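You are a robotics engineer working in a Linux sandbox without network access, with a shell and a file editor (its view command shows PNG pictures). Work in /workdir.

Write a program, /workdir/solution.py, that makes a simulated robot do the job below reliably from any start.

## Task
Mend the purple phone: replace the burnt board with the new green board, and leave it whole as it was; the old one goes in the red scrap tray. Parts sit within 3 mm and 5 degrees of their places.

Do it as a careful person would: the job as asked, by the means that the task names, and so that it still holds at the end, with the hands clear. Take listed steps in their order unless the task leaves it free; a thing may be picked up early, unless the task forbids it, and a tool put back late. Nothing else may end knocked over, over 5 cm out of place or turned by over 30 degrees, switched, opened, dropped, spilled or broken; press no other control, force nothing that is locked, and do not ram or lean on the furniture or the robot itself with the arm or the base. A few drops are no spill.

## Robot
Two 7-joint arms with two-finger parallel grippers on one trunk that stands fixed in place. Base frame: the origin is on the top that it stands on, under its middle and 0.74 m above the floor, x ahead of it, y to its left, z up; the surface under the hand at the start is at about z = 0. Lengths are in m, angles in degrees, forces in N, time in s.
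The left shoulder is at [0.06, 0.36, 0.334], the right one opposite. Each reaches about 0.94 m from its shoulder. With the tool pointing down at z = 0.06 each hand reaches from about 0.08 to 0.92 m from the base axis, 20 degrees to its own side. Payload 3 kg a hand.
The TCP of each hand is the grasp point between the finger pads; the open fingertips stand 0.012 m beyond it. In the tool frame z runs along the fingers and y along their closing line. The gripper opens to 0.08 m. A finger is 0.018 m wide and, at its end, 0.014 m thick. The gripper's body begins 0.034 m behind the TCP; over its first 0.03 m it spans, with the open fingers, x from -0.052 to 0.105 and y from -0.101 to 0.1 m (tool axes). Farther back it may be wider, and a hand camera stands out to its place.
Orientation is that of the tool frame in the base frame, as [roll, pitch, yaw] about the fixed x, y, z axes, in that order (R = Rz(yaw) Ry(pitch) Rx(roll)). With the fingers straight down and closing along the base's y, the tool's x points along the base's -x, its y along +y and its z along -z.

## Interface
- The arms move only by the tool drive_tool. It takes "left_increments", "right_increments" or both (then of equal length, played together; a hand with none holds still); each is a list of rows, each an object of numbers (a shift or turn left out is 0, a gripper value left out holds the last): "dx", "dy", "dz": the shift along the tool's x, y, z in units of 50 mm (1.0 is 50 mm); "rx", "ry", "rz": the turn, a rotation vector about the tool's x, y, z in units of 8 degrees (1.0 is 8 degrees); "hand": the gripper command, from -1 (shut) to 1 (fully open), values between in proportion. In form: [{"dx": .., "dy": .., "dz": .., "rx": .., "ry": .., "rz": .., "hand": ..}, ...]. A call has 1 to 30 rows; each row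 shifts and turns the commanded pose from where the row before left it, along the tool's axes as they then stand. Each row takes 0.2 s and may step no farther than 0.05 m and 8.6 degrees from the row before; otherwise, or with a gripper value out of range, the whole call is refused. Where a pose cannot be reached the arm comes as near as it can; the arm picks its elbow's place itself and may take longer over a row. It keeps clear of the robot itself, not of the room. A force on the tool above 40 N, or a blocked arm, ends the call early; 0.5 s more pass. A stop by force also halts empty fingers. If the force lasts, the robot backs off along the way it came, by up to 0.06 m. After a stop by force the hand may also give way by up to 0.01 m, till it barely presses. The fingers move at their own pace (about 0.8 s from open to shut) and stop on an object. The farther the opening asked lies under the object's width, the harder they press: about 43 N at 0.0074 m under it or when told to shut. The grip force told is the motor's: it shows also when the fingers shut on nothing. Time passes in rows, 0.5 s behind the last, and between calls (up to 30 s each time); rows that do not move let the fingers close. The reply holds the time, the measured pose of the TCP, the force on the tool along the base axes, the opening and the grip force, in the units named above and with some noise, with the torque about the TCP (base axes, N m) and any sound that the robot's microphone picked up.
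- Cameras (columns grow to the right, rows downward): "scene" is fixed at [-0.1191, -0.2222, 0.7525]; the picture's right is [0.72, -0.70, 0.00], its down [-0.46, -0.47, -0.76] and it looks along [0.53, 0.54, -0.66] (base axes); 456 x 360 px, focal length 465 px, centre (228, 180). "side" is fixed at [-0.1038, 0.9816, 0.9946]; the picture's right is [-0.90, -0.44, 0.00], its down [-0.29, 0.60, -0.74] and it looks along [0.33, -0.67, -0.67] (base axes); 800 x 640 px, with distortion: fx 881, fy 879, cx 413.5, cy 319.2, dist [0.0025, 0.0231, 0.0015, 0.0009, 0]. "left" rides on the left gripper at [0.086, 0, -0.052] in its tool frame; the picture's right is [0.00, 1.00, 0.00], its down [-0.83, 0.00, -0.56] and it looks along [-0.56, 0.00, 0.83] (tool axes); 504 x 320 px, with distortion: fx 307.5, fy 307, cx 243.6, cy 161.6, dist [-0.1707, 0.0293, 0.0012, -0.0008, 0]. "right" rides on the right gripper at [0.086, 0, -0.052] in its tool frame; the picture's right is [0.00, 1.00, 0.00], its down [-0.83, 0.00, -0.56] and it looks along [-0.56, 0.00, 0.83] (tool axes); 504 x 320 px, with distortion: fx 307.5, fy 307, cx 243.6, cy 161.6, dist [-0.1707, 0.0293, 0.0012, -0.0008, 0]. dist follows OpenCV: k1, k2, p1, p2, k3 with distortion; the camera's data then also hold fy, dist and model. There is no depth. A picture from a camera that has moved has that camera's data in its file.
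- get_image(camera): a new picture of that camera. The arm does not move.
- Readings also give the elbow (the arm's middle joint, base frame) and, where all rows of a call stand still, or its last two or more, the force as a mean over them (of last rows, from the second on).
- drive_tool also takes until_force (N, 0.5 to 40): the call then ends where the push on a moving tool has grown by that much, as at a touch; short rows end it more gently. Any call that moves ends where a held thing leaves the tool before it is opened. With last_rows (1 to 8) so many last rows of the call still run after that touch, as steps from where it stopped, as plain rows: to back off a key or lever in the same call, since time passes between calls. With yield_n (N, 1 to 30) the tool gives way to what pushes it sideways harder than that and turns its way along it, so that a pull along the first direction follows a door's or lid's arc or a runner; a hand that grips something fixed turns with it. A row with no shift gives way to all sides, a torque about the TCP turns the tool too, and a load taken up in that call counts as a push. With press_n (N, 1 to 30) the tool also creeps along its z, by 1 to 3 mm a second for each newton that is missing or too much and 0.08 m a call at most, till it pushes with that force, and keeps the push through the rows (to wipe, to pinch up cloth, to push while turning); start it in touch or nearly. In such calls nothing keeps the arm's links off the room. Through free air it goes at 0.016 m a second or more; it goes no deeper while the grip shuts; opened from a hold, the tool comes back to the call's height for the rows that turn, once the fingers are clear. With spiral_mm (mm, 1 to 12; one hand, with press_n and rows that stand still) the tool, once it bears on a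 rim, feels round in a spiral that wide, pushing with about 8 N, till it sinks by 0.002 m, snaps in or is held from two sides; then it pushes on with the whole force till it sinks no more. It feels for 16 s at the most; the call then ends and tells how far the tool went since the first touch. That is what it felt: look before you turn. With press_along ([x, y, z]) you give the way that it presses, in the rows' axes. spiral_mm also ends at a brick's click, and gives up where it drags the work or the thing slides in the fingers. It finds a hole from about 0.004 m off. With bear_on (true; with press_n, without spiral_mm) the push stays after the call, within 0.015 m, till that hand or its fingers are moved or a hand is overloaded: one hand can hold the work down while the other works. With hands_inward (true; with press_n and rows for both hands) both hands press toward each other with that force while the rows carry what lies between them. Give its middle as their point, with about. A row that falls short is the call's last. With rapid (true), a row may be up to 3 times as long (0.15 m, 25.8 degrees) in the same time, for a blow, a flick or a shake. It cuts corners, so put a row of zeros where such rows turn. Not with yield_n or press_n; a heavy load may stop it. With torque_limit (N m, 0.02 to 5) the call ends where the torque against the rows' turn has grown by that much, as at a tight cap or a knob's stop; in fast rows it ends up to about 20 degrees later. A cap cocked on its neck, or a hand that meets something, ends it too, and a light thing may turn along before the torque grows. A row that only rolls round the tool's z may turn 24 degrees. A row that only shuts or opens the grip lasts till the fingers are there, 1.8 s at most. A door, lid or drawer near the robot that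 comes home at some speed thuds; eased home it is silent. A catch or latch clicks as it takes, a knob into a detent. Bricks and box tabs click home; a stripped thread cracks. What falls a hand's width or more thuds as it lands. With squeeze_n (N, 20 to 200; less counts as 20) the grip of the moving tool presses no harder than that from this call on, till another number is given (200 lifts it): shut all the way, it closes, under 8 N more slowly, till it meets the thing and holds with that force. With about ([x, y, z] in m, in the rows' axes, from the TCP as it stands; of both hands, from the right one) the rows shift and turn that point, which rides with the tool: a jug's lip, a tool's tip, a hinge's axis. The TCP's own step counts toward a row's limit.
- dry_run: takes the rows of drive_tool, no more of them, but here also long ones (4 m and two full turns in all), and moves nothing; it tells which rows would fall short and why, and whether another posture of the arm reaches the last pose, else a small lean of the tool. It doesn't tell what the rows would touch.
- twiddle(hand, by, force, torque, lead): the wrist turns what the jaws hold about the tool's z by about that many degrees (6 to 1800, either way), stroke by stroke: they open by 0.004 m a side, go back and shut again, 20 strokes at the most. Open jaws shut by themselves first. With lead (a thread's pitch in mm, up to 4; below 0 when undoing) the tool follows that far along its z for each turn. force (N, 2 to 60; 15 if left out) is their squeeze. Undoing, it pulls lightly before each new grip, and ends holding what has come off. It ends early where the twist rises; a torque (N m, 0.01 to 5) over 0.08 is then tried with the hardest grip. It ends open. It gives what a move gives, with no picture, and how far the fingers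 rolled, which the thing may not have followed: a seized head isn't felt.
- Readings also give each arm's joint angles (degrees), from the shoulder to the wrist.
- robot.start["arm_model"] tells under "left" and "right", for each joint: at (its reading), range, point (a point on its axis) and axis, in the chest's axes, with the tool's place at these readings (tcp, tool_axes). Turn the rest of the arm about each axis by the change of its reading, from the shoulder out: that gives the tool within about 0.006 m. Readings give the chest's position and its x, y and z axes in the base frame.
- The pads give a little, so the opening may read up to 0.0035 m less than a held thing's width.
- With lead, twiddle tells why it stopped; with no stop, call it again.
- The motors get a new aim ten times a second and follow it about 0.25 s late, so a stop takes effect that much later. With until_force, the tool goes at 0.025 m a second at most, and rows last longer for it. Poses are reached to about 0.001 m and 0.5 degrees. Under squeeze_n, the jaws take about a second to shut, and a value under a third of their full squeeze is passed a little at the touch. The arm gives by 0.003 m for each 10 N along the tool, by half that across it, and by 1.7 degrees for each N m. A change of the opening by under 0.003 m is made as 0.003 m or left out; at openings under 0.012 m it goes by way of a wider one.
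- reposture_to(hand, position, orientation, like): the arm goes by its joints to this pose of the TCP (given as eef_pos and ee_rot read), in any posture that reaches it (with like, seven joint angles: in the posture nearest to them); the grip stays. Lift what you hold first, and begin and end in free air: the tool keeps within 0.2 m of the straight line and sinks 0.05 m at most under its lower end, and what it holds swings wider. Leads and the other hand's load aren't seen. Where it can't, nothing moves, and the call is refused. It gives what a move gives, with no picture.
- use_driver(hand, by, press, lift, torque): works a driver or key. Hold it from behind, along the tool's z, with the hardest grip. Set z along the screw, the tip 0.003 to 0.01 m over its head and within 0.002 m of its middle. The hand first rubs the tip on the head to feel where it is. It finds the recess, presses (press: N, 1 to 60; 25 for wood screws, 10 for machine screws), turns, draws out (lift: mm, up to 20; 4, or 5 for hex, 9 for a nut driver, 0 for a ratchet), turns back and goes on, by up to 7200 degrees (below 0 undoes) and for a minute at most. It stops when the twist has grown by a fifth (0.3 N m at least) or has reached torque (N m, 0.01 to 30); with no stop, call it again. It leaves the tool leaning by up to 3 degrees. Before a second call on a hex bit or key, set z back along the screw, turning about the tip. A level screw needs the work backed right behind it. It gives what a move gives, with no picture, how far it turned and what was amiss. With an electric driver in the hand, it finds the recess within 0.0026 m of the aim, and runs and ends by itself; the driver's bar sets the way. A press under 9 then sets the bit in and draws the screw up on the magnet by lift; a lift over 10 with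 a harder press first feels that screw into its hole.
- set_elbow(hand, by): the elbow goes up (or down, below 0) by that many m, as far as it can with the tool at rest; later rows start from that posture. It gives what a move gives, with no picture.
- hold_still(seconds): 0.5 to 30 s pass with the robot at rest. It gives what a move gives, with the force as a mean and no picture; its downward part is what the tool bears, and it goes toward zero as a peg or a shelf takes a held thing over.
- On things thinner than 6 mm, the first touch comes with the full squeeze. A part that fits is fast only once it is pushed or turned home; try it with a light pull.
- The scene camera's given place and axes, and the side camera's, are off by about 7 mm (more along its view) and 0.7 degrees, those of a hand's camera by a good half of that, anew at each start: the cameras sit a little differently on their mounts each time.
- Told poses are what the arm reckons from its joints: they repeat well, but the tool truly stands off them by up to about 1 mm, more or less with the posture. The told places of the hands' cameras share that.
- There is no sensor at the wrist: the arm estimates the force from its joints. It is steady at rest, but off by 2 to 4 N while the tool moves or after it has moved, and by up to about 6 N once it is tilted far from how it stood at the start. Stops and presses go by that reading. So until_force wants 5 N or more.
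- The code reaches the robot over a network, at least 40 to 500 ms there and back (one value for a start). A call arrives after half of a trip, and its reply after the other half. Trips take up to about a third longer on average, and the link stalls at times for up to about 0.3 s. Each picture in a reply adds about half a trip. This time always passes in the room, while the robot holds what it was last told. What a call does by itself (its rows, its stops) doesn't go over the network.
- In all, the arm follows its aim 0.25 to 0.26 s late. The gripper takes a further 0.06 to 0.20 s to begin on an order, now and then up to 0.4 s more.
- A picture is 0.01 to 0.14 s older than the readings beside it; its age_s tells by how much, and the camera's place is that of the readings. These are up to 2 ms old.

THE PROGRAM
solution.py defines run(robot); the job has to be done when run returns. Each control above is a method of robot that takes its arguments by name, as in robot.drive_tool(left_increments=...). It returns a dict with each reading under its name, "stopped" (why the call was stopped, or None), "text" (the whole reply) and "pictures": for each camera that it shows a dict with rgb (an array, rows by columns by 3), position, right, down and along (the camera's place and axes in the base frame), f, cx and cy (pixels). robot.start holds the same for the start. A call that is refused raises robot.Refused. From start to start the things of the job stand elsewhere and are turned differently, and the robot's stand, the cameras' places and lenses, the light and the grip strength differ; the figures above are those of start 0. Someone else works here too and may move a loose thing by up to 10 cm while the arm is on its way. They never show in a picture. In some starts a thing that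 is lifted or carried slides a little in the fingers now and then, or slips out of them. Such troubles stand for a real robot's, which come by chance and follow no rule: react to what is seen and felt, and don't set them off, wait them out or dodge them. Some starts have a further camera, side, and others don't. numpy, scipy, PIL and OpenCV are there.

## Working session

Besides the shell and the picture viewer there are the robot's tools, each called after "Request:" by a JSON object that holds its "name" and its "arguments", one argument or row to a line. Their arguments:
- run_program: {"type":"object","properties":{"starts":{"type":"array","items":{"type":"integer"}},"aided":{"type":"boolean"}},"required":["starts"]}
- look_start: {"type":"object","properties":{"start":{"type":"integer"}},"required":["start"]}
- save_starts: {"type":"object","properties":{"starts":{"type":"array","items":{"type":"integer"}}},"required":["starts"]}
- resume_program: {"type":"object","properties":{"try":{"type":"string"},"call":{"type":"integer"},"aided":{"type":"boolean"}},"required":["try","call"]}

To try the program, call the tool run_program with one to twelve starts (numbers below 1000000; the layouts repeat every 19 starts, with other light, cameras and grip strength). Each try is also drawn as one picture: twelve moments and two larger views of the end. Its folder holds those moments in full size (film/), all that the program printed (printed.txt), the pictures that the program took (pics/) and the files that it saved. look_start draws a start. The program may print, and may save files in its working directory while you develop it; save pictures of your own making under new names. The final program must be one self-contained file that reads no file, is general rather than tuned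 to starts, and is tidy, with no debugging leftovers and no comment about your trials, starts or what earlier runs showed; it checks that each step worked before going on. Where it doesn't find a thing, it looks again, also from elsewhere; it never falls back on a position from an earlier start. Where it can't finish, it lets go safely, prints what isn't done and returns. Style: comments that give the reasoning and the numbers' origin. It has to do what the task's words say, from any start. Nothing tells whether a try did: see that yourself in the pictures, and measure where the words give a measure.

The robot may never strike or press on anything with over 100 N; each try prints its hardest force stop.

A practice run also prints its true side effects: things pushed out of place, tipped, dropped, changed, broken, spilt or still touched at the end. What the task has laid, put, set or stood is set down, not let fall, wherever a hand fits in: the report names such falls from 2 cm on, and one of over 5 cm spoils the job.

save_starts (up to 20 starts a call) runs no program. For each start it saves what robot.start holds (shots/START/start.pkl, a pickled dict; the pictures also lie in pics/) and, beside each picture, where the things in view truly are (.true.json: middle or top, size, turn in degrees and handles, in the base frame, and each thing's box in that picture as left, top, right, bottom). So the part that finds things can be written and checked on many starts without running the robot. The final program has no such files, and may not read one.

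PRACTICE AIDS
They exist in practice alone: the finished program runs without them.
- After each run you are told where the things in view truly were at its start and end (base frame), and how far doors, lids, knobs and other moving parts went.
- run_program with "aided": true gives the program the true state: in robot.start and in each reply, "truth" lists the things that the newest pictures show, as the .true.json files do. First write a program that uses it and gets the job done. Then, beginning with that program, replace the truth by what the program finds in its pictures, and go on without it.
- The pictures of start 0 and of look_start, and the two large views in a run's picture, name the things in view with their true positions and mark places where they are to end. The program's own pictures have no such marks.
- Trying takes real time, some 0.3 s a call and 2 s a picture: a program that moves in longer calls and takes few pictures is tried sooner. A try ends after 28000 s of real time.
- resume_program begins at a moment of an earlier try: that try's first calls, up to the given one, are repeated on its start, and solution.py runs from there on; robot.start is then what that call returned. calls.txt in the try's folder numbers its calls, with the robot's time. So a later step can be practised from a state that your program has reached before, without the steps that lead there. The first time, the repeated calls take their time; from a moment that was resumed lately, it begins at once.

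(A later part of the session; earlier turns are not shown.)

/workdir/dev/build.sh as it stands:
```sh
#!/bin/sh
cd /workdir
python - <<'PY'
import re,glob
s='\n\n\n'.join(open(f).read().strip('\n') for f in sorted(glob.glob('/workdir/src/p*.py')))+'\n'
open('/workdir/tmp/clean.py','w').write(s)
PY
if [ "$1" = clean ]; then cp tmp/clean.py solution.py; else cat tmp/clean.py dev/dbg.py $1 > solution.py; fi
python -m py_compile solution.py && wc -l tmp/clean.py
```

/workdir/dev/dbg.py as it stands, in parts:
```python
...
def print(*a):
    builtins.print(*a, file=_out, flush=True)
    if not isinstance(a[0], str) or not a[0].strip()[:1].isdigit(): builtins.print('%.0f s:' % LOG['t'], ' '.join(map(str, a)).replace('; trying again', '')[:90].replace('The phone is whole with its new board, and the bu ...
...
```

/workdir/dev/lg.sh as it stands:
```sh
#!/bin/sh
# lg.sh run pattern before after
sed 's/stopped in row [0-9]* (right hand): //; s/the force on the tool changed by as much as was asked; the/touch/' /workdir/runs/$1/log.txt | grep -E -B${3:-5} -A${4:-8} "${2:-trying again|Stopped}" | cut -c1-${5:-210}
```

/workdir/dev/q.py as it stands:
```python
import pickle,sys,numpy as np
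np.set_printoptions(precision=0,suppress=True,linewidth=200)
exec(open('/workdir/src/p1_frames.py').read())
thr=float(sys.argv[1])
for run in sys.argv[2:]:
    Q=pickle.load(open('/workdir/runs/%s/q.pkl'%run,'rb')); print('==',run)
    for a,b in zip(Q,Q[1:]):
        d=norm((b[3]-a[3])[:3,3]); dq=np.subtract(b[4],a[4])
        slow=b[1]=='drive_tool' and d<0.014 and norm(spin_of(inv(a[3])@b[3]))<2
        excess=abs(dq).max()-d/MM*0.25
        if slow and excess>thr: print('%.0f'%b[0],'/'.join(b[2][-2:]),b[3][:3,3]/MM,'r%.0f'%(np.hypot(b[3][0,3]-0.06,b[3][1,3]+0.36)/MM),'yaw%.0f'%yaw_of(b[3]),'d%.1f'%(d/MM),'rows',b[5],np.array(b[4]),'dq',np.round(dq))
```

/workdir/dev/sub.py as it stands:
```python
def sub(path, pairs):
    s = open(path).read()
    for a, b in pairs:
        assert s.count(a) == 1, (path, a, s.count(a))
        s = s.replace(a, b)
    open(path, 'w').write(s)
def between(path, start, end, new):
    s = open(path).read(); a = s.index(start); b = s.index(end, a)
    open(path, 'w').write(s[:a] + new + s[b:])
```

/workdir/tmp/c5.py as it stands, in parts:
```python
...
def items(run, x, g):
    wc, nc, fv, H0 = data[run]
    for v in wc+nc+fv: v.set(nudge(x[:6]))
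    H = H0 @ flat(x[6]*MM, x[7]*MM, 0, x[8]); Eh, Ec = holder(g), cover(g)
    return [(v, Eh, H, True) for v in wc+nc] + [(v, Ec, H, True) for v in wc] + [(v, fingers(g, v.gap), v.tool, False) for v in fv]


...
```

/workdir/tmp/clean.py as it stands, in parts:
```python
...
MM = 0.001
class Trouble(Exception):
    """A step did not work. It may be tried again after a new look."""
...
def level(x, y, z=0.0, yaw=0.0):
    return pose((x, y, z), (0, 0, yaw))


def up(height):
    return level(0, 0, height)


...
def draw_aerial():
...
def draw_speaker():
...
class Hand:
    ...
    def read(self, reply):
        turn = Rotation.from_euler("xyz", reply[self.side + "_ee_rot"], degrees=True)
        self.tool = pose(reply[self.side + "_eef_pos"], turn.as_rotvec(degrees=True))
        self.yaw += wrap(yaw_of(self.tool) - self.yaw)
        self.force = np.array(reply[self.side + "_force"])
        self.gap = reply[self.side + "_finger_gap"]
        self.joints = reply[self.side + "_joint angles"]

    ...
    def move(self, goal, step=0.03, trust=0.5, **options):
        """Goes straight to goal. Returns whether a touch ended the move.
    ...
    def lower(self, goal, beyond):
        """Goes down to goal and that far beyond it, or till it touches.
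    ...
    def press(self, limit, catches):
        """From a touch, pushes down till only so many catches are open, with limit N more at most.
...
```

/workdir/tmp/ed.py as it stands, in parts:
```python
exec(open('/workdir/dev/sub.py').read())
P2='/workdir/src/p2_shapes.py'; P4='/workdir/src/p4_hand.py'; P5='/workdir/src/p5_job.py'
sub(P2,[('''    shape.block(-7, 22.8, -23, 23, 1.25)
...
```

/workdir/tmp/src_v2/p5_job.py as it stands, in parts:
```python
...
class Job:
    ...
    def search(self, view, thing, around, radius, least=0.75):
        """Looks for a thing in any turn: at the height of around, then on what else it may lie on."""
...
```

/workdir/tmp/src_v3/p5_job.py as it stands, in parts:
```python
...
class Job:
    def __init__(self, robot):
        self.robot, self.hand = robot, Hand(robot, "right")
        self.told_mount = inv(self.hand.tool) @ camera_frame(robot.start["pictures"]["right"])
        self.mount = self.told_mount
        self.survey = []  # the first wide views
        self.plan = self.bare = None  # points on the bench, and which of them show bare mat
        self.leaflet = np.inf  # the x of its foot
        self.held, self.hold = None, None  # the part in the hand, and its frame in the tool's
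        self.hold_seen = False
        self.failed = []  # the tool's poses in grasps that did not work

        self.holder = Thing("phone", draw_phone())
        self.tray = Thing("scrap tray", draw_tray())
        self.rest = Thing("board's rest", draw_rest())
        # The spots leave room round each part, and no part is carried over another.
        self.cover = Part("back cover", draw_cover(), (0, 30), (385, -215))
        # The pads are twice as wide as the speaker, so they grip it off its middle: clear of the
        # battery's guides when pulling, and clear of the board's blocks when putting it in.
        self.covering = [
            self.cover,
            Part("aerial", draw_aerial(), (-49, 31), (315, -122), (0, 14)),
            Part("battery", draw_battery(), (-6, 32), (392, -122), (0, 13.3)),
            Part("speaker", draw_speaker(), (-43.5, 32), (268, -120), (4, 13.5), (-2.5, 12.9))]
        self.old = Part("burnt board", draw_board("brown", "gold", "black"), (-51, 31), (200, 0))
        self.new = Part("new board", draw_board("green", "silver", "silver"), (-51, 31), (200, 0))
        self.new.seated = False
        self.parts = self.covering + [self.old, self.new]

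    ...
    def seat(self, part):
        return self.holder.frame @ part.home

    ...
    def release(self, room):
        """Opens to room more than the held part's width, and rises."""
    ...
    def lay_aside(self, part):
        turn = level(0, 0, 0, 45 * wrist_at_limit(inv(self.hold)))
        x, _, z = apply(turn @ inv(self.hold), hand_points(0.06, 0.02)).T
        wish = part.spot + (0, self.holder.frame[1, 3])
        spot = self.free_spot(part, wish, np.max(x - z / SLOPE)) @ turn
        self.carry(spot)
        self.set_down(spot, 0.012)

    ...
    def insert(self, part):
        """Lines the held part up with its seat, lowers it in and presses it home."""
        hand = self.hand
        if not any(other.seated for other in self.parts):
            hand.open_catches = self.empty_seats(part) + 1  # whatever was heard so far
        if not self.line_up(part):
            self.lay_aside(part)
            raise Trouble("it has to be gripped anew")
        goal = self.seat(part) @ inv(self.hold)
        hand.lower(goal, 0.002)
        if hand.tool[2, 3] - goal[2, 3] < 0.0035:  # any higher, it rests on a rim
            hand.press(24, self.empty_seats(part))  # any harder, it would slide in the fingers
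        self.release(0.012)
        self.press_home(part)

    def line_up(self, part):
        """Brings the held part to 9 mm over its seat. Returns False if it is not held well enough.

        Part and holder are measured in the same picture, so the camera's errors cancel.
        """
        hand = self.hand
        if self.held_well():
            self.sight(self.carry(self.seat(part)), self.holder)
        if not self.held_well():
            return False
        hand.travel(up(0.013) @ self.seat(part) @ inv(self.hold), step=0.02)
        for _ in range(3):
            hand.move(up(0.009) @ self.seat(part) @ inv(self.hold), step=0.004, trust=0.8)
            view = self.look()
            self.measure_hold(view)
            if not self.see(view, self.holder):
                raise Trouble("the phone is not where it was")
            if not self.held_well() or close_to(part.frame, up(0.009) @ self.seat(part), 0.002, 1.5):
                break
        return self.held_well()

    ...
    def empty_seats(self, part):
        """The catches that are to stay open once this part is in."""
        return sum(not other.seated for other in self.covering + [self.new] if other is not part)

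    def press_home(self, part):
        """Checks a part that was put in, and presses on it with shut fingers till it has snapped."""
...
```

```bash
cd /workdir; dev/lg.sh 031_start153 "trying again" 12 14 230; python dev/q.py 4 031_start15{2,3,4,5,6,7,8,9} 031_start16{0,1} | cut -c1-190
```

```text
 219.4   #41 take see speaker 0.99 [269.6 -70.2 43.3 yaw 0.4 tilt 0.3] d [ 0.5 -0.1 -0.3 -0.   0.1  0.1] T ([0.27, -0.071, 0.046], 0.0, 0)
 219.4     gap 47.0 hold [-0.5  0.1  0.3  0.  -0.1 -0.1] F [-0.3 -0.5 -0.4]
 219.4 INSERT speaker
 221.8   #42 insert/line_up/carry see speaker 0.99 [280.7 49.8 43.1 yaw 0.3 tilt 0.3] d [-0.1  0.   0.1 -0.   0.1  0. ] T ([0.282, 0.05, 0.046], 0.0, 0)
 221.8   #42 insert/line_up/carry see phone 0.78 [324.0 49.6 -0.4 yaw 0.2 tilt 0.0] d [-0.  -0.2 -0.1 -0.  -0.  -0.1] T ([0.329, 0.049, 0.019], 0.0, 0)
 221.8   #42 insert/line_up/carry search phone -0.63 [315.0 49.6 -0.5 yaw 0.4 tilt 0.0] d  T ([0.329, 0.049, 0.019], 0.0, 0)
 224.0   #43 insert/line_up see speaker 0.99 [279.5 49.8 41.1 yaw 0.2 tilt 0.3] d [ 0.2 -0.  -0.1  0.   0.  -0.1] T ([0.28, 0.05, 0.044], 0.0, 0)
 224.0   #43 insert/line_up see phone 0.75 [323.9 49.6 -0.3 yaw 0.2 tilt 0.0] d [-0.   0.1  0.1  0.   0.   0.1] T ([0.329, 0.049, 0.019], 0.0, 0)
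 226.9     stop: touch [283.4 49.4 49.9 yaw -0.1 tilt 0.1] F [ 1.7 -0.1  2.3] gap 0.047
 226.9     release at [283.4 49.4 49.9 yaw -0.1 tilt 0.1] part-seat [-0.4 -0.1  4.3 -0.   0.  -0.3] hold [-0.6 -0.   0.4  0.   0.1 -0. ]
 230.1   #44 insert/press_home see phone 1.00 [324.3 49.9 -0.1 yaw 0.3 tilt 0.0] d [0.4 0.3 0.2 0.  0.  0.1] T ([0.329, 0.049, 0.019], 0.0, 0)
 230.1   #44 insert/press_home see speaker 0.71 [284.6 50.0 31.9 yaw -0.1 tilt 0.0] d [ 3.8  0.3  0.   0.   0.  -0.4] T ([0.281, 0.05, 0.039], 0.0, 8)
speaker: it does not lie in its seat; trying again
 231.5 HUNT speaker
 236.9   #45 hunt see phone 0.90 [323.7 49.6 -0.1 yaw 0.2 tilt 0.0] d [-0.6 -0.3  0.1  0.   0.  -0.1] T ([0.329, 0.049, 0.019], 0.0, 0)
 236.9   #45 hunt search speaker 0.91 [279.0 49.8 36.3 yaw -0.2 tilt 8.8] d [-5.7 -0.2  4.4  0.1  8.8 -0.1] T ([0.281, 0.05, 0.039], 0.0, 8)
 236.9 TAKE speaker
 250.8   #47 take/approach see speaker 1.00 [278.6 49.8 36.3 yaw -0.0 tilt 8.8] d [-0.3  0.  -0.1 -0.   0.   0.2] T ([0.281, 0.05, 0.039], 0.0, 8)
 256.1   #48 take/approach see speaker 1.00 [278.5 49.8 36.2 yaw 0.1 tilt 8.8] d [-0.1 -0.1 -0.1 -0.  -0.   0.1] T ([0.281, 0.05, 0.039], 0.0, 8)
 258.5   #49 take see speaker 0.97 [278.2 49.4 43.9 yaw 0.2 tilt 8.8] d [-0.2 -0.  -0.1  0.1 -0.  -0.2] T ([0.281, 0.049, 0.046], 0.0, 8)
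 258.5     gap 47.0 hold [ 0.2  0.   0.1 -0.1  0.   0.2] F [-0.3 -1.7 -3.1]
 258.5 INSERT speaker
 259.8   #50 insert/line_up/carry see speaker 0.97 [279.7 50.2 43.6 yaw 0.0 tilt 0.3] d [ 0.5 -0.1 -0.3  0.  -0.  -0.1] T ([0.281, 0.05, 0.046], 0.0, 1)
 259.8   #50 insert/line_up/carry see phone 0.98 [323.8 49.8 -0.2 yaw 0.5 tilt 0.0] d [ 0.1  0.2 -0.1  0.  -0.   0.3] T ([0.329, 0.049, 0.019], 0.0, 0)
 261.9   #51 insert/line_up see speaker 1.00 [280.5 49.6 40.4 yaw 0.5 tilt 0.2] d [ 0.2 -0.  -0.1 -0.  -0.   0. ] T ([0.282, 0.05, 0.043], 0.0, 1)
 261.9   #51 insert/line_up see phone 0.91 [324.0 49.7 -0.2 yaw 0.5 tilt 0.0] d [ 0.2 -0.1 -0.   0.  -0.  -0. ] T ([0.329, 0.049, 0.019], 0.0, 0)
 266.0     stop: touch [284.1 49.6 47.6 yaw 0.8 tilt 0.4] F [-1.1 -2.3  2.2] gap 0.047
--
 319.1   #60 take/approach see aerial 0.97 [315.2 -69.2 -0.4 yaw 0.6 tilt 0.0] d [ 0.3  0.2 -0.2 -0.   0.   0.1] T ([0.316, -0.07, 0.004], 1.0, 0)
 322.4   #61 take see aerial 1.00 [313.9 -69.7 43.8 yaw 0.4 tilt 0.4] d [-0.3 -0.1 -0.3 -0.  -0.1  0.1] T ([0.315, -0.07, 0.048], 1.0, 0)
 322.4     gap 52.1 hold [ 0.3  0.1  0.3  0.   0.1 -0.1] F [-0.1 -1.1 -0.7]
 322.4 INSERT aerial
 324.7   #62 insert/line_up/carry see aerial 0.95 [274.9 49.4 42.7 yaw 0.4 tilt 0.5] d [ 0.   0.   0.  -0.  -0.1 -0. ] T ([0.276, 0.049, 0.046], 1.0, 0)
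 324.7   #62 insert/line_up/carry see phone 1.00 [324.1 50.0 -0.3 yaw 0.5 tilt 0.0] d [-0.3  0.4  0.   0.  -0.   0.2] T ([0.329, 0.049, 0.019], 0.0, 0)
 327.0   #63 insert/line_up see aerial 0.97 [274.9 49.9 39.0 yaw 0.5 tilt 0.3] d [ 0.3  0.  -0.1  0.   0.   0. ] T ([0.276, 0.05, 0.043], 1.0, 1)
 327.0   #63 insert/line_up see phone 0.80 [324.0 49.8 -0.3 yaw 0.3 tilt 0.0] d [-0.  -0.3  0.  -0.   0.  -0.2] T ([0.329, 0.049, 0.019], 0.0, 0)
 329.6     stop: touch  [275.3 50.2 51.2 yaw 0.2 tilt 0.4] F [ 2.1 -0.1 -0.4] gap 0.0521
 329.6     release at [275.3 50.2 51.2 yaw 0.2 tilt 0.4] part-seat [ 0.2  0.6  6.1 -0.2  0.2  0. ] hold [ 0.  -0.   0.4  0.  -0.1 -0.1]
 333.4   #64 insert/press_home see phone 0.97 [323.8 49.6 -0.4 yaw 0.2 tilt 0.0] d [-0.2 -0.1 -0.1 -0.  -0.  -0.1] T ([0.329, 0.049, 0.019], 0.0, 0)
 333.4   #64 insert/press_home see aerial -0.52 [279.0 51.0 30.7 yaw 7.1 tilt 0.0] d  T ([0.276, 0.05, 0.038], 0.0, 8)
aerial: it does not lie in its seat; trying again
 334.8 HUNT aerial
 340.1   #65 hunt see phone 0.88 [323.3 49.6 -0.3 yaw 0.3 tilt 0.0] d [-0.5 -0.   0.  -0.   0.   0.1] T ([0.329, 0.049, 0.019], 0.0, 0)
 340.1   #65 hunt search aerial 0.86 [275.1 49.9 34.3 yaw 0.7 tilt 10.1] d [ 0.3  0.4  3.6 -4.9 -8.8  0.9] T ([0.276, 0.05, 0.038], 0.0, 8)
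 340.1 TAKE aerial
 358.6   #67 take/approach see aerial 0.78 [275.3 49.7 34.2 yaw 0.7 tilt 10.1] d [ 0.2 -0.2 -0.1 -0.   0.   0. ] T ([0.276, 0.05, 0.038], 0.0, 8)
 358.6   #67 take/approach search aerial -0.22 [241.6 81.3 34.3 yaw -89.6 tilt 0.0] d  T ([0.276, 0.05, 0.038], 0.0, 8)
 364.6   #68 take/approach see aerial 0.74 [275.4 49.7 34.3 yaw 1.0 tilt 10.1] d [ 0.1  0.   0.1 -0.   0.   0.4] T ([0.276, 0.05, 0.038], 0.0, 8)
 368.0   #69 take see aerial 0.87 [275.0 49.0 48.4 yaw 0.7 tilt 7.8] d [ 0.1 -0.1 -0.4 -0.1  3.1 -0.3] T ([0.276, 0.049, 0.052], 1.0, 7)
 368.0     gap 52.1 hold [-0.1  0.1  0.4  0.1 -3.1  0.3] F [ 0.9 -0.1 -0.7]
 368.0 INSERT aerial
 370.2   #70 insert/line_up/carry see aerial 0.98 [274.2 50.0 43.9 yaw 0.2 tilt 0.2] d [-0.  -0.  -0.   0.   0.1 -0.1] T ([0.276, 0.05, 0.048], 0.0, 1)
 370.2   #70 insert/line_up/carry see phone 0.95 [323.8 49.6 -0.3 yaw 0.2 tilt 0.0] d [ 0.5 -0.  -0.  -0.  -0.  -0.1] T ([0.329, 0.049, 0.019], 0.0, 0)
 372.3   #71 insert/line_up see aerial 0.96 [274.9 49.4 39.7 yaw 0.2 tilt 0.2] d [-0.1  0.   0.   0.  -0.  -0. ] T ([0.276, 0.049, 0.044], 0.0, 1)
 372.3   #71 insert/line_up see phone 0.82 [324.0 49.7 -0.3 yaw 0.1 tilt 0.0] d [ 0.2  0.2  0.  -0.  -0.  -0.1] T ([0.329, 0.049, 0.019], 0.0, 0)
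== 031_start152
== 031_start153
== 031_start154
== 031_start155
== 031_start156
== 031_start157
== 031_start158
== 031_start159
== 031_start160
== 031_start161
```

```bash
cd /workdir; grep -n "stop:" runs/031_start153/log.txt | cut -c1-220; sed -n '/^ *22[0-9]\./p' runs/031_start153/calls.txt | head; head -3 runs/031_start153/calls.txt; grep -nE " (22[3-9]|32[6-9]|330)\.[0-9]" runs/031_start153/calls.txt | cut -c1-260
```

```text
16:  62.3     stop: stopped in row 15 (right hand): the force on the tool changed by as much as was asked; the [384.8 -164.4 13.5 yaw 0.0 tilt 0.4] F [ 1.3 -0.1 -0.2] gap 0.0571
27:  89.8     stop: stopped in row 14 (right hand): the force on the tool changed by as much as was asked; the [315.7 -69.6 14.1 yaw 0.5 tilt 0.7] F [ 0.5 -0.3 -0.9] gap 0.0521
38: 116.5     stop: stopped in row 14 (right hand): the force on the tool changed by as much as was asked; the [390.5 -70.4 13.5 yaw 0.5 tilt 0.4] F [ 0.  -0.9  3.2] gap 0.0427
49: 143.0     stop: stopped in row 14 (right hand): the force on the tool changed by as much as was asked; the [267.4 -69.8 12.2 yaw 0.4 tilt 0.2] F [-1.3 -0.8  0.1] gap 0.047
62: 171.7     stop: stopped in row 17 (right hand): the force on the tool changed by as much as was asked; the [372.5 205.8 17.1 yaw -0.2 tilt 0.2] F [ 0.8 -0.9  1.1] gap 0.0446
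75: 195.9     stop: stopped in row 14 (right hand): the force on the tool changed by as much as was asked; the [271.4 49.7 46.5 yaw 0.4 tilt 0.4] F [ 0.7 -0.5  0.6] gap 0.0446
92: 226.9     stop: stopped in row 10 (right hand): the force on the tool changed by as much as was asked; the [283.4 49.4 49.9 yaw -0.1 tilt 0.1] F [ 1.7 -0.1  2.3] gap 0.047
110: 266.0     stop: stopped in row 14 (right hand): the force on the tool changed by as much as was asked; the [284.1 49.6 47.6 yaw 0.8 tilt 0.4] F [-1.1 -2.3  2.2] gap 0.047
126: 296.0     stop: stopped in row 13 (right hand): the force on the tool changed by as much as was asked; the [317.7 49.8 46.9 yaw 0.1 tilt 0.1] F [ 0.6 -2.6  0.9] gap 0.0427
142: 329.6     stop: stopped in row 8 (right hand): the force on the tool changed by as much as was asked; the  [275.3 50.2 51.2 yaw 0.2 tilt 0.4] F [ 2.1 -0.1 -0.4] gap 0.0521
161: 376.2     stop: stopped in row 14 (right hand): the force on the tool changed by as much as was asked; the [273.6 49.4 46.8 yaw 0.5 tilt 3.3] F [ 0.1 -1.8  1.2] gap 0.0521
177: 409.4     stop: stopped in row 15 (right hand): the force on the tool changed by as much as was asked; the [324.8 49.8 44.9 yaw 0.3 tilt 0.3] F [-0.4  0.3  1.3] gap 0.0571
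1 1.5 s drive_tool
2 4.3 s drive_tool
3 5.4 s drive_tool
175:175 223.1 s drive_tool
176:176 224.0 s drive_tool
177:177 224.2 s get_image
178:178 226.9 s drive_tool
179:179 228.0 s drive_tool
180:180 229.0 s drive_tool
266:266 327.0 s drive_tool
267:267 327.2 s get_image
268:268 329.6 s drive_tool
```

```bash
cd /workdir; for r in runs/031_*; do echo == $r; grep -E "INSERT|release at" $r/log.txt | awk '/INSERT/{n=$3" "$4; f=1; next} f{print n, $0; f=0}' | sed 's/ *[0-9.]* *release at//; s/  */ /g' | cut -c1-150; done
```

```text
== runs/031_start152
new board [273.5 98.9 45.4 yaw 0.0 tilt 0.4] part-seat [-0. -0.1 -0.2 0.3 0.1 -0.2] hold [-1. 0. 1. 0.1 0.1 -0. ]
speaker [285.6 99.6 46.0 yaw 0.2 tilt 0.3] part-seat [-0.2 0.7 0.2 -0. -0.4 -0.1] hold [-0.4 -0.1 0.4 -0. -0.1 -0. ]
battery [319.5 99.1 45.3 yaw 0.3 tilt 0.4] part-seat [ 0.5 0. 0.1 0. -0.2 0.3] hold [-0.4 -0.1 0.1 0.1 0.2 -0.3]
aerial [275.9 99.0 45.4 yaw 0.8 tilt 0.4] part-seat [-0.4 -0. 0.2 -0.1 0.1 0.2] hold [-0.3 -0.1 0.2 -0.1 -0.3 0.4]
back cover [324.9 99.0 43.7 yaw 0.3 tilt 0.6] part-seat [ 0.2 -0. -0.1 0.1 -0.1 -0.1] hold [-1. -0.1 0.4 -0.1 0.5 0.1]
== runs/031_start153
new board [271.2 49.1 45.3 yaw 0.4 tilt 0.4] part-seat [ 0.4 -0.5 0.4 0. -0.2 -0. ] hold [-1.9 -0.1 0.6 -0.1 0.2 0.1]
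speaker [283.4 49.4 49.9 yaw -0.1 tilt 0.1] part-seat [-0.4 -0.1 4.3 -0. 0. -0.3] hold [-0.6 -0. 0.4 0. 0.1 -0. ]
speaker [283.7 49.4 46.2 yaw 0.8 tilt 0.2] part-seat [-0.3 -0.1 0.3 -0.1 -0.3 0.1] hold [-0.5 -0.1 0.6 -0.1 -0. 0.3]
battery [317.5 49.3 45.9 yaw 0.2 tilt 0.3] part-seat [-0.2 -0.4 0.7 0.1 -0.2 -0.1] hold [-0.5 -0. 0.4 0.1 -0.1 0.1]
aerial [275.3 50.2 51.2 yaw 0.2 tilt 0.4] part-seat [ 0.2 0.6 6.1 -0.2 0.2 0. ] hold [ 0. -0. 0.4 0. -0.1 -0.1]
aerial [273.6 49.2 45.4 yaw 0.4 tilt 3.5] part-seat [-0.5 -0.4 0.3 0.2 -0.4 -0. ] hold [-0.8 -0.1 0.4 0.1 3.1 0.3]
back cover [324.4 49.5 43.5 yaw 0.6 tilt 0.2] part-seat [ 0.1 -0.3 0.1 0. -0. 0.1] hold [-0.1 -0. 0.3 -0.2 -0. 0.2]
== runs/031_start154
new board [235.7 -44.5 16.0 yaw -0.0 tilt 24.6] part-seat [ -37.7 -195.6 -31.8 -0.1 0.1 0.4] hold [ -1.6 -0.1 3. 0.1 -24.5 -0.1]
new board [272.9 148.8 45.5 yaw 0.4 tilt 0.5] part-seat [-0. -0.3 0.6 0.1 -0.1 0. ] hold [-0.5 0. 0.5 0.1 0.4 -0.1]
speaker [286.0 149.6 46.3 yaw 0.3 tilt 0.1] part-seat [ 0.6 0.3 0.2 -0. -0.1 0.2] hold [ 0.2 0. 0.7 0.1 0. -0.4]
battery [318.5 149.8 46.8 yaw 1.1 tilt 0.5] part-seat [-0.3 0.1 1.1 0.5 0. 0.1] hold [-0.3 -0.1 0.4 -0.1 0.2 0.2]
aerial [275.9 149.9 51.2 yaw 0.8 tilt 0.1] part-seat [ 0.1 0.8 6.3 -0. 0.1 0.1] hold [-0.1 0. -0. -0. -0.1 0.2]
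back cover [324.5 149.3 43.6 yaw 0.8 tilt 0.1] part-seat [-0.4 -0.5 -0.3 0. 0. 0.1] hold [-0.2 -0.1 0.5 -0.2 0.1 0.1]
== runs/031_start155
new board [272.8 49.4 45.0 yaw 0.5 tilt 0.4] part-seat [-0.3 0.3 -0.1 0.2 0.2 0.1] hold [-1.2 0. 0.8 0.2 0.5 0.2]
speaker [285.0 48.4 45.3 yaw 0.1 tilt 0.2] part-seat [-0.9 -1.1 -0.1 0.2 -0.1 0. ] hold [ 0.1 -0.1 0.4 0. 0. -0.1]
battery [408.1 -74.1 12.3 yaw -0.4 tilt 0.4] part-seat [ 71.1 -123.6 -32.3 -0.1 -0. 0. ] hold [17.7 -0.2 -0.4 -0.1 0.4 -0.5]
battery [318.3 49.6 44.8 yaw 0.1 tilt 0.1] part-seat [-0.1 -0.1 -0.1 -0. -0.2 0. ] hold [-0.4 -0. 0. -0.1 -0. 0. ]
aerial [275.8 49.2 44.4 yaw 0.7 tilt 0.2] part-seat [-0.5 -0.5 0.3 0.1 -0. 0.5] hold [ 0.2 -0.1 -0.4 0. -0.2 0. ]
back cover [324.3 49.8 43.2 yaw -0.4 tilt 0.2] part-seat [-0.1 0.1 0.1 -0.1 -0.1 -0. ] hold [-0.7 -0.1 0. -0. 0.2 -0.5]
== runs/031_start156
new board [272.0 48.4 45.3 yaw -0.4 tilt 0.1] part-seat [ 0.2 0.2 -0. 0. 0.1 -0.3] hold [-1.4 -0. 0.9 0.1 0.2 -0.3]
speaker [283.8 48.4 46.6 yaw 0.4 tilt 0.3] part-seat [-0.7 0.6 -0.3 0. -0.2 -0. ] hold [-0.7 -0. 1.4 -0. 0.1 0.1]
battery [318.6 48.6 45.2 yaw 0.2 tilt 0.0] part-seat [-0.3 0.4 0.1 0.2 -0.3 0. ] hold [ 0.4 -0. 0. -0.2 -0.3 0. ]
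aerial [274.5 48.6 44.8 yaw 0.1 tilt 0.1] part-seat [-0.5 0.5 0.1 -0. -0.1 -0.1] hold [-0.1 -0.1 -0.2 0. -0.2 -0. ]
back cover [324.3 48.4 43.0 yaw 0.1 tilt 0.3] part-seat [ 0.2 0.2 -0.5 0.2 0. 0.1] hold [-0.4 -0.1 0.4 -0.1 0.3 -0. ]
== runs/031_start157
new board [272.7 49.1 44.7 yaw 0.4 tilt 0.1] part-seat [-0.4 -0.2 0.4 -0. -0.2 0.1] hold [-0.7 -0. 0. -0. -0.1 0.1]
speaker [285.7 49.4 46.1 yaw 0.1 tilt 0.2] part-seat [-0.2 0.2 0.9 -0.1 -0.2 0.2] hold [ 0.2 -0. 0. 0.1 0. -0.4]
battery [319.4 49.3 45.2 yaw 0.1 tilt 0.1] part-seat [-0.1 0.2 0.2 0.1 -0.1 -0. ] hold [ 0.6 -0. 0.2 0. -0.2 -0.1]
aerial [275.6 49.1 45.2 yaw -0.0 tilt 0.4] part-seat [-0.4 -0.1 0.2 0.2 -0. 0.1] hold [ 0.2 -0.1 0.3 0. -0.4 -0.2]
back cover [324.8 49.6 43.6 yaw -0.2 tilt 0.4] part-seat [ 0.1 0.3 -0. -0. 0.1 0.1] hold [-0.2 -0. 0.5 -0.4 0.3 -0.5]
== runs/031_start158
new board [270.7 49.4 45.5 yaw -0.1 tilt 0.4] part-seat [-0.2 0.3 -0. 0.3 0.4 0.1] hold [-1.2 -0. 1.2 0.1 0.2 -0.6]
speaker [282.5 48.6 46.1 yaw -0.1 tilt 0.3] part-seat [-0.6 -0.7 0.5 0.2 -0.2 -0.2] hold [-0.4 -0.1 0.5 0. -0.2 -0.1]
battery [316.6 49.3 46.0 yaw -0.1 tilt 0.1] part-seat [-0.3 -0. 0.4 0.1 -0.1 -0.2] hold [-0.4 -0.1 0.5 0. 0. -0.1]
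aerial [274.5 49.7 50.8 yaw 0.7 tilt 0.2] part-seat [ 0.4 0.2 6. 0.1 -0.1 0.1] hold [ 0.2 -0.1 0.1 -0.1 -0.3 0.4]
back cover [322.8 49.6 43.6 yaw 0.5 tilt 0.2] part-seat [-0.5 0.2 -0. 0.2 0.1 -0.1] hold [-0.2 -0.1 0.5 -0.1 0.4 0.4]
== runs/031_start159
new board [272.5 49.2 45.6 yaw 0.9 tilt 0.0] part-seat [ 0.2 0.2 0.3 0.1 0. -0.1] hold [-1.1 -0.1 1.4 -0.1 0.1 0.4]
speaker [284.5 49.2 46.0 yaw 0.8 tilt 0.3] part-seat [-0.6 0.1 0.7 0.1 -0.3 -0.2] hold [ 0.1 -0.1 0.4 -0.1 0. 0.3]
battery [317.8 49.3 45.4 yaw 0.9 tilt 0.0] part-seat [ 0.1 -0. 0.4 0.2 -0.1 0. ] hold [-0.5 -0. 0.2 -0.2 -0.1 0.3]
aerial [274.7 48.9 44.6 yaw 1.3 tilt 0.2] part-seat [-0.3 -0.2 0.3 0.1 -0.4 0.3] hold [ 0. -0. -0.1 -0.2 -0.2 0.6]
back cover [324.5 49.5 43.4 yaw 0.6 tilt 0.4] part-seat [ 0.2 -0.2 0. -0.1 0.2 -0. ] hold [-0.1 -0.1 0.4 -0.3 0.4 0. ]
== runs/031_start160
new board [270.3 49.4 45.2 yaw 0.6 tilt 0.1] part-seat [-0.5 -0.3 0.3 0.1 -0. 0.1] hold [-0.9 -0.1 0.9 -0.1 0.1 0.2]
speaker [281.9 49.2 45.6 yaw 0.8 tilt 0.4] part-seat [-0.6 -0.4 1. 0. -0.5 0.3] hold [-0.5 -0.2 -0.1 -0. -0.1 0.1]
battery [316.8 49.2 44.8 yaw 0.2 tilt 0.3] part-seat [-0.5 -0.7 0.6 0.2 -0.3 -0. ] hold [ 0.5 -0.3 -0.2 0.1 -0.4 -0.1]
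aerial [272.9 49.3 44.7 yaw 0.0 tilt 0.2] part-seat [-0.8 -0.3 0.5 0.1 -0.4 -0.1] hold [-0.1 -0.1 -0.1 0.1 -0.4 -0.2]
back cover [322.7 49.5 42.9 yaw 0.3 tilt 0.1] part-seat [-0.3 0.2 -0. 0.2 0. 0.1] hold [-0. -0.1 0.3 -0.3 0.2 -0.1]
== runs/031_start161
new board [272.8 49.1 45.3 yaw 0.3 tilt 0.4] part-seat [ 0.1 0.1 -0.3 0.2 -0.1 -0.2] hold [-0.9 -0. 1.3 0.1 0. -0.1]
speaker [283.7 48.5 46.0 yaw 0.3 tilt 0.3] part-seat [-0.6 -0.7 0.7 -0. -0.4 -0. ] hold [-0.7 -0.1 0.1 0. -0.1 -0.2]
battery [318.7 49.6 45.4 yaw 0.2 tilt 0.5] part-seat [-0.1 0.3 0.3 0.3 -0.2 0.1] hold [-0.1 -0.1 0.1 0.2 -0.3 -0.4]
aerial [275.0 49.1 44.8 yaw 0.5 tilt 0.4] part-seat [-0.5 0.2 0.4 0.2 -0.1 0.2] hold [-0. -0.1 -0.2 0.1 -0.3 -0.2]
back cover [324.1 49.5 43.4 yaw 1.0 tilt 0.4] part-seat [ 0.1 -0.1 0.1 0. -0.2 -0. ] hold [-0.9 -0.2 -0. 0.1 0.1 0.4]
```

```bash
cd /workdir; cat > dev/ins.py <<'E'
import re,glob,sys,collections,numpy as np
np.set_printoptions(precision=2,suppress=True,linewidth=200)
D=collections.defaultdict(list)
for f in sorted(glob.glob('/workdir/runs/0*/log.txt')):
    run=f.split('/')[-2]
    if int(run[:3])<int(sys.argv[1]): continue
    L=open(f).read().split('\n'); cur=None
    for i,l in enumerate(L):
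        m=re.search(r'INSERT (.*)',l)
        if m: cur=m.group(1).strip(); seen=None; ph=None; stop=None; pr=None; continue
        if re.search(r'LAY_ASIDE|TAKE|HUNT',l): cur=None
        if cur is None: continue
        m=re.search(r'line_up see (.*?) (-?[\d.]+) \[(\S+) (\S+) (\S+) yaw (\S+)',l)
        if m:
            v=np.array([float(x) for x in m.groups()[2:]])
            if m.group(1)=='phone': ph=v
            else: seen=v
        m=re.search(r'stop:.*\[(\S+) (\S+) (\S+) yaw (\S+) tilt',l)
        if m and stop is None: stop=np.array([float(x) for x in m.groups()])
        if ' press ' in l: pr=l
        m=re.search(r'release at \[(\S+) (\S+) (\S+) .*part-seat \[(.*?)\]',l)
        if m:
            tool=np.array([float(x) for x in m.groups()[:3]]); ps=np.array([float(x) for x in m.group(4).split()])
            at=ps[:3]+(stop[:3]-tool if stop is not None else 0)
            nxt=' '.join(L[i:i+8])
            D[cur].append((run,at,ps,'RETRY' if 'trying again' in nxt else ''))
            cur=None
for k,v in D.items():
    A=np.array([a for _,a,_,_ in v]); P=np.array([p for _,_,p,_ in v]); ok=A[:,2]<3.5
    print(k,len(v),'touch ok',A[ok].mean(0),A[ok].std(0),'min',A[ok].min(0),'max',A[ok].max(0),'| final',P[ok][:,:3].mean(0),P[ok][:,:3].std(0))
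    for r,a,p,t in v:
        if a[2]>=3.5 or t: print('    ',r,a,p[5],t)
E
python dev/ins.py 12
```

```text
new board 33 touch ok [0.01 0.19 1.48] [0.39 0.27 0.34] min [-1.5 -0.5  0.1] max [0.6 0.6 1.9] | final [-0.11  0.07  0.15] [0.37 0.27 0.28]
     018_start108 [-0.1 -0.2  3.6] 0.3 RETRY
     029_start139 [0.2 0.3 1.6] -0.1 RETRY
speaker 32 touch ok [-0.04  0.21  1.08] [0.35 0.3  0.47] min [-0.7 -0.5  0.1] max [0.6 0.9 1.7] | final [-0.31 -0.12  0.36] [0.47 0.63 0.42]
     031_start153 [-0.4 -0.1  4.3] -0.3 RETRY
battery 30 touch ok [0.07 0.28 1.69] [0.26 0.27 0.49] min [-0.8 -0.4  1.1] max [0.5 0.8 3.4] | final [-0.14  0.05  0.27] [0.28 0.29 0.28]
aerial 31 touch ok [-0.14  0.28  1.46] [0.24 0.29 0.38] min [-0.6 -0.2 -0.2] max [0.4 0.9 1.7] | final [-0.44 -0.01  0.23] [0.22 0.29 0.19]
     018_start106 [0.1 0.5 6.1] -0.1 RETRY
     018_start107 [ 0.1 -0.3  5.8] -0.0 
     031_start153 [0.2 0.6 6.1] 0.0 RETRY
     031_start154 [0.1 0.8 6.3] 0.1 
     031_start158 [0.4 0.2 6. ] 0.1 
back cover 29 touch ok [0.12 0.14 1.02] [0.29 0.24 0.5 ] min [-0.3 -0.3 -0.5] max [0.8 0.6 1.6] | final [-0.    0.02 -0.11] [0.27 0.27 0.29]
```

```bash
cd /workdir; python - <<'E'
import re,glob,collections,numpy as np
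np.set_printoptions(precision=2,suppress=True)
D=collections.defaultdict(list)
for f in sorted(glob.glob('/workdir/runs/0*/log.txt')):
    if int(f.split('/')[-2][:3])<12: continue
    for l in open(f):
        m=re.search(r'press_home see (.*?) ([\d.]+) \[.*? d \[(.*?)\]',l)
        if m and m.group(1)!='phone' and float(m.group(2))>0.8: D[m.group(1)].append([float(x) for x in m.group(3).split()])
for k,v in D.items(): print(k,len(v),np.median(v,0),np.std(v,0))
E
```

```text
new board 31 [0.1 0.  0.1 0.  0.  0. ] [0.29 0.09 0.05 0.   0.02 0.2 ]
speaker 52 [0.   0.   0.   0.   0.   0.05] [0.46 0.44 0.07 0.   0.   0.25]
battery 30 [ 0.   0.   0.1  0.   0.  -0.1] [0.16 0.07 0.08 0.   0.02 0.18]
aerial 31 [-0.2  0.   0.1  0.   0.   0.1] [0.2  0.1  0.63 0.96 1.16 0.35]
back cover 29 [0. 0. 0. 0. 0. 0.] [0.17 0.07 0.11 0.02 0.03 0.12]
```

```bash
cd /workdir; python - <<'E'
exec(open('dev/sub.py').read())
import inspect
print(open('dev/sub.py').read())
E
```

```text
def sub(path, pairs):
    s = open(path).read()
    for a, b in pairs:
        assert s.count(a) == 1, (path, a, s.count(a))
        s = s.replace(a, b)
    open(path, 'w').write(s)
def between(path, start, end, new):
    s = open(path).read(); a = s.index(start); b = s.index(end, a)
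    open(path, 'w').write(s[:a] + new + s[b:])
```

```bash
cd /workdir; python - <<'E'
exec(open('dev/sub.py').read())
between('src/p5_job.py','''        if not self.line_up(part):
            self.lay_aside(part)''','''    def line_up(self, part):''','''        # A seat leaves about 0.5 mm of play, so a part that meets a rim is tried a little aside.
        for x, y in ((0, 0), (-0.7, 0), (0.7, 0), (0, -0.7), (0, 0.7)):
            if not self.line_up(part):
                break
            goal = self.seat(part) @ level(x * MM, y * MM) @ inv(self.hold)
            hand.move(up(0.008) @ goal, step=0.004, trust=0.8)
            hand.lower(goal, 0.002)
            if hand.tool[2, 3] - goal[2, 3] < 0.0035:  # the rims are 4.7 mm high and more
                hand.press(24, self.empty_seats(part))  # any harder, it would slide in the fingers
                self.release(0.012)
                self.press_home(part)
                return
        self.lay_aside(part)
        raise Trouble("it has to be gripped anew")

''')
sub('src/p5_job.py',[('draw_aerial(), (-49, 31)','draw_aerial(), (-49.5, 31)'),('draw_speaker(), (-43.5, 32)','draw_speaker(), (-43.4, 32)')])
E
dev/build.sh
```

```text
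1371 tmp/clean.py
```

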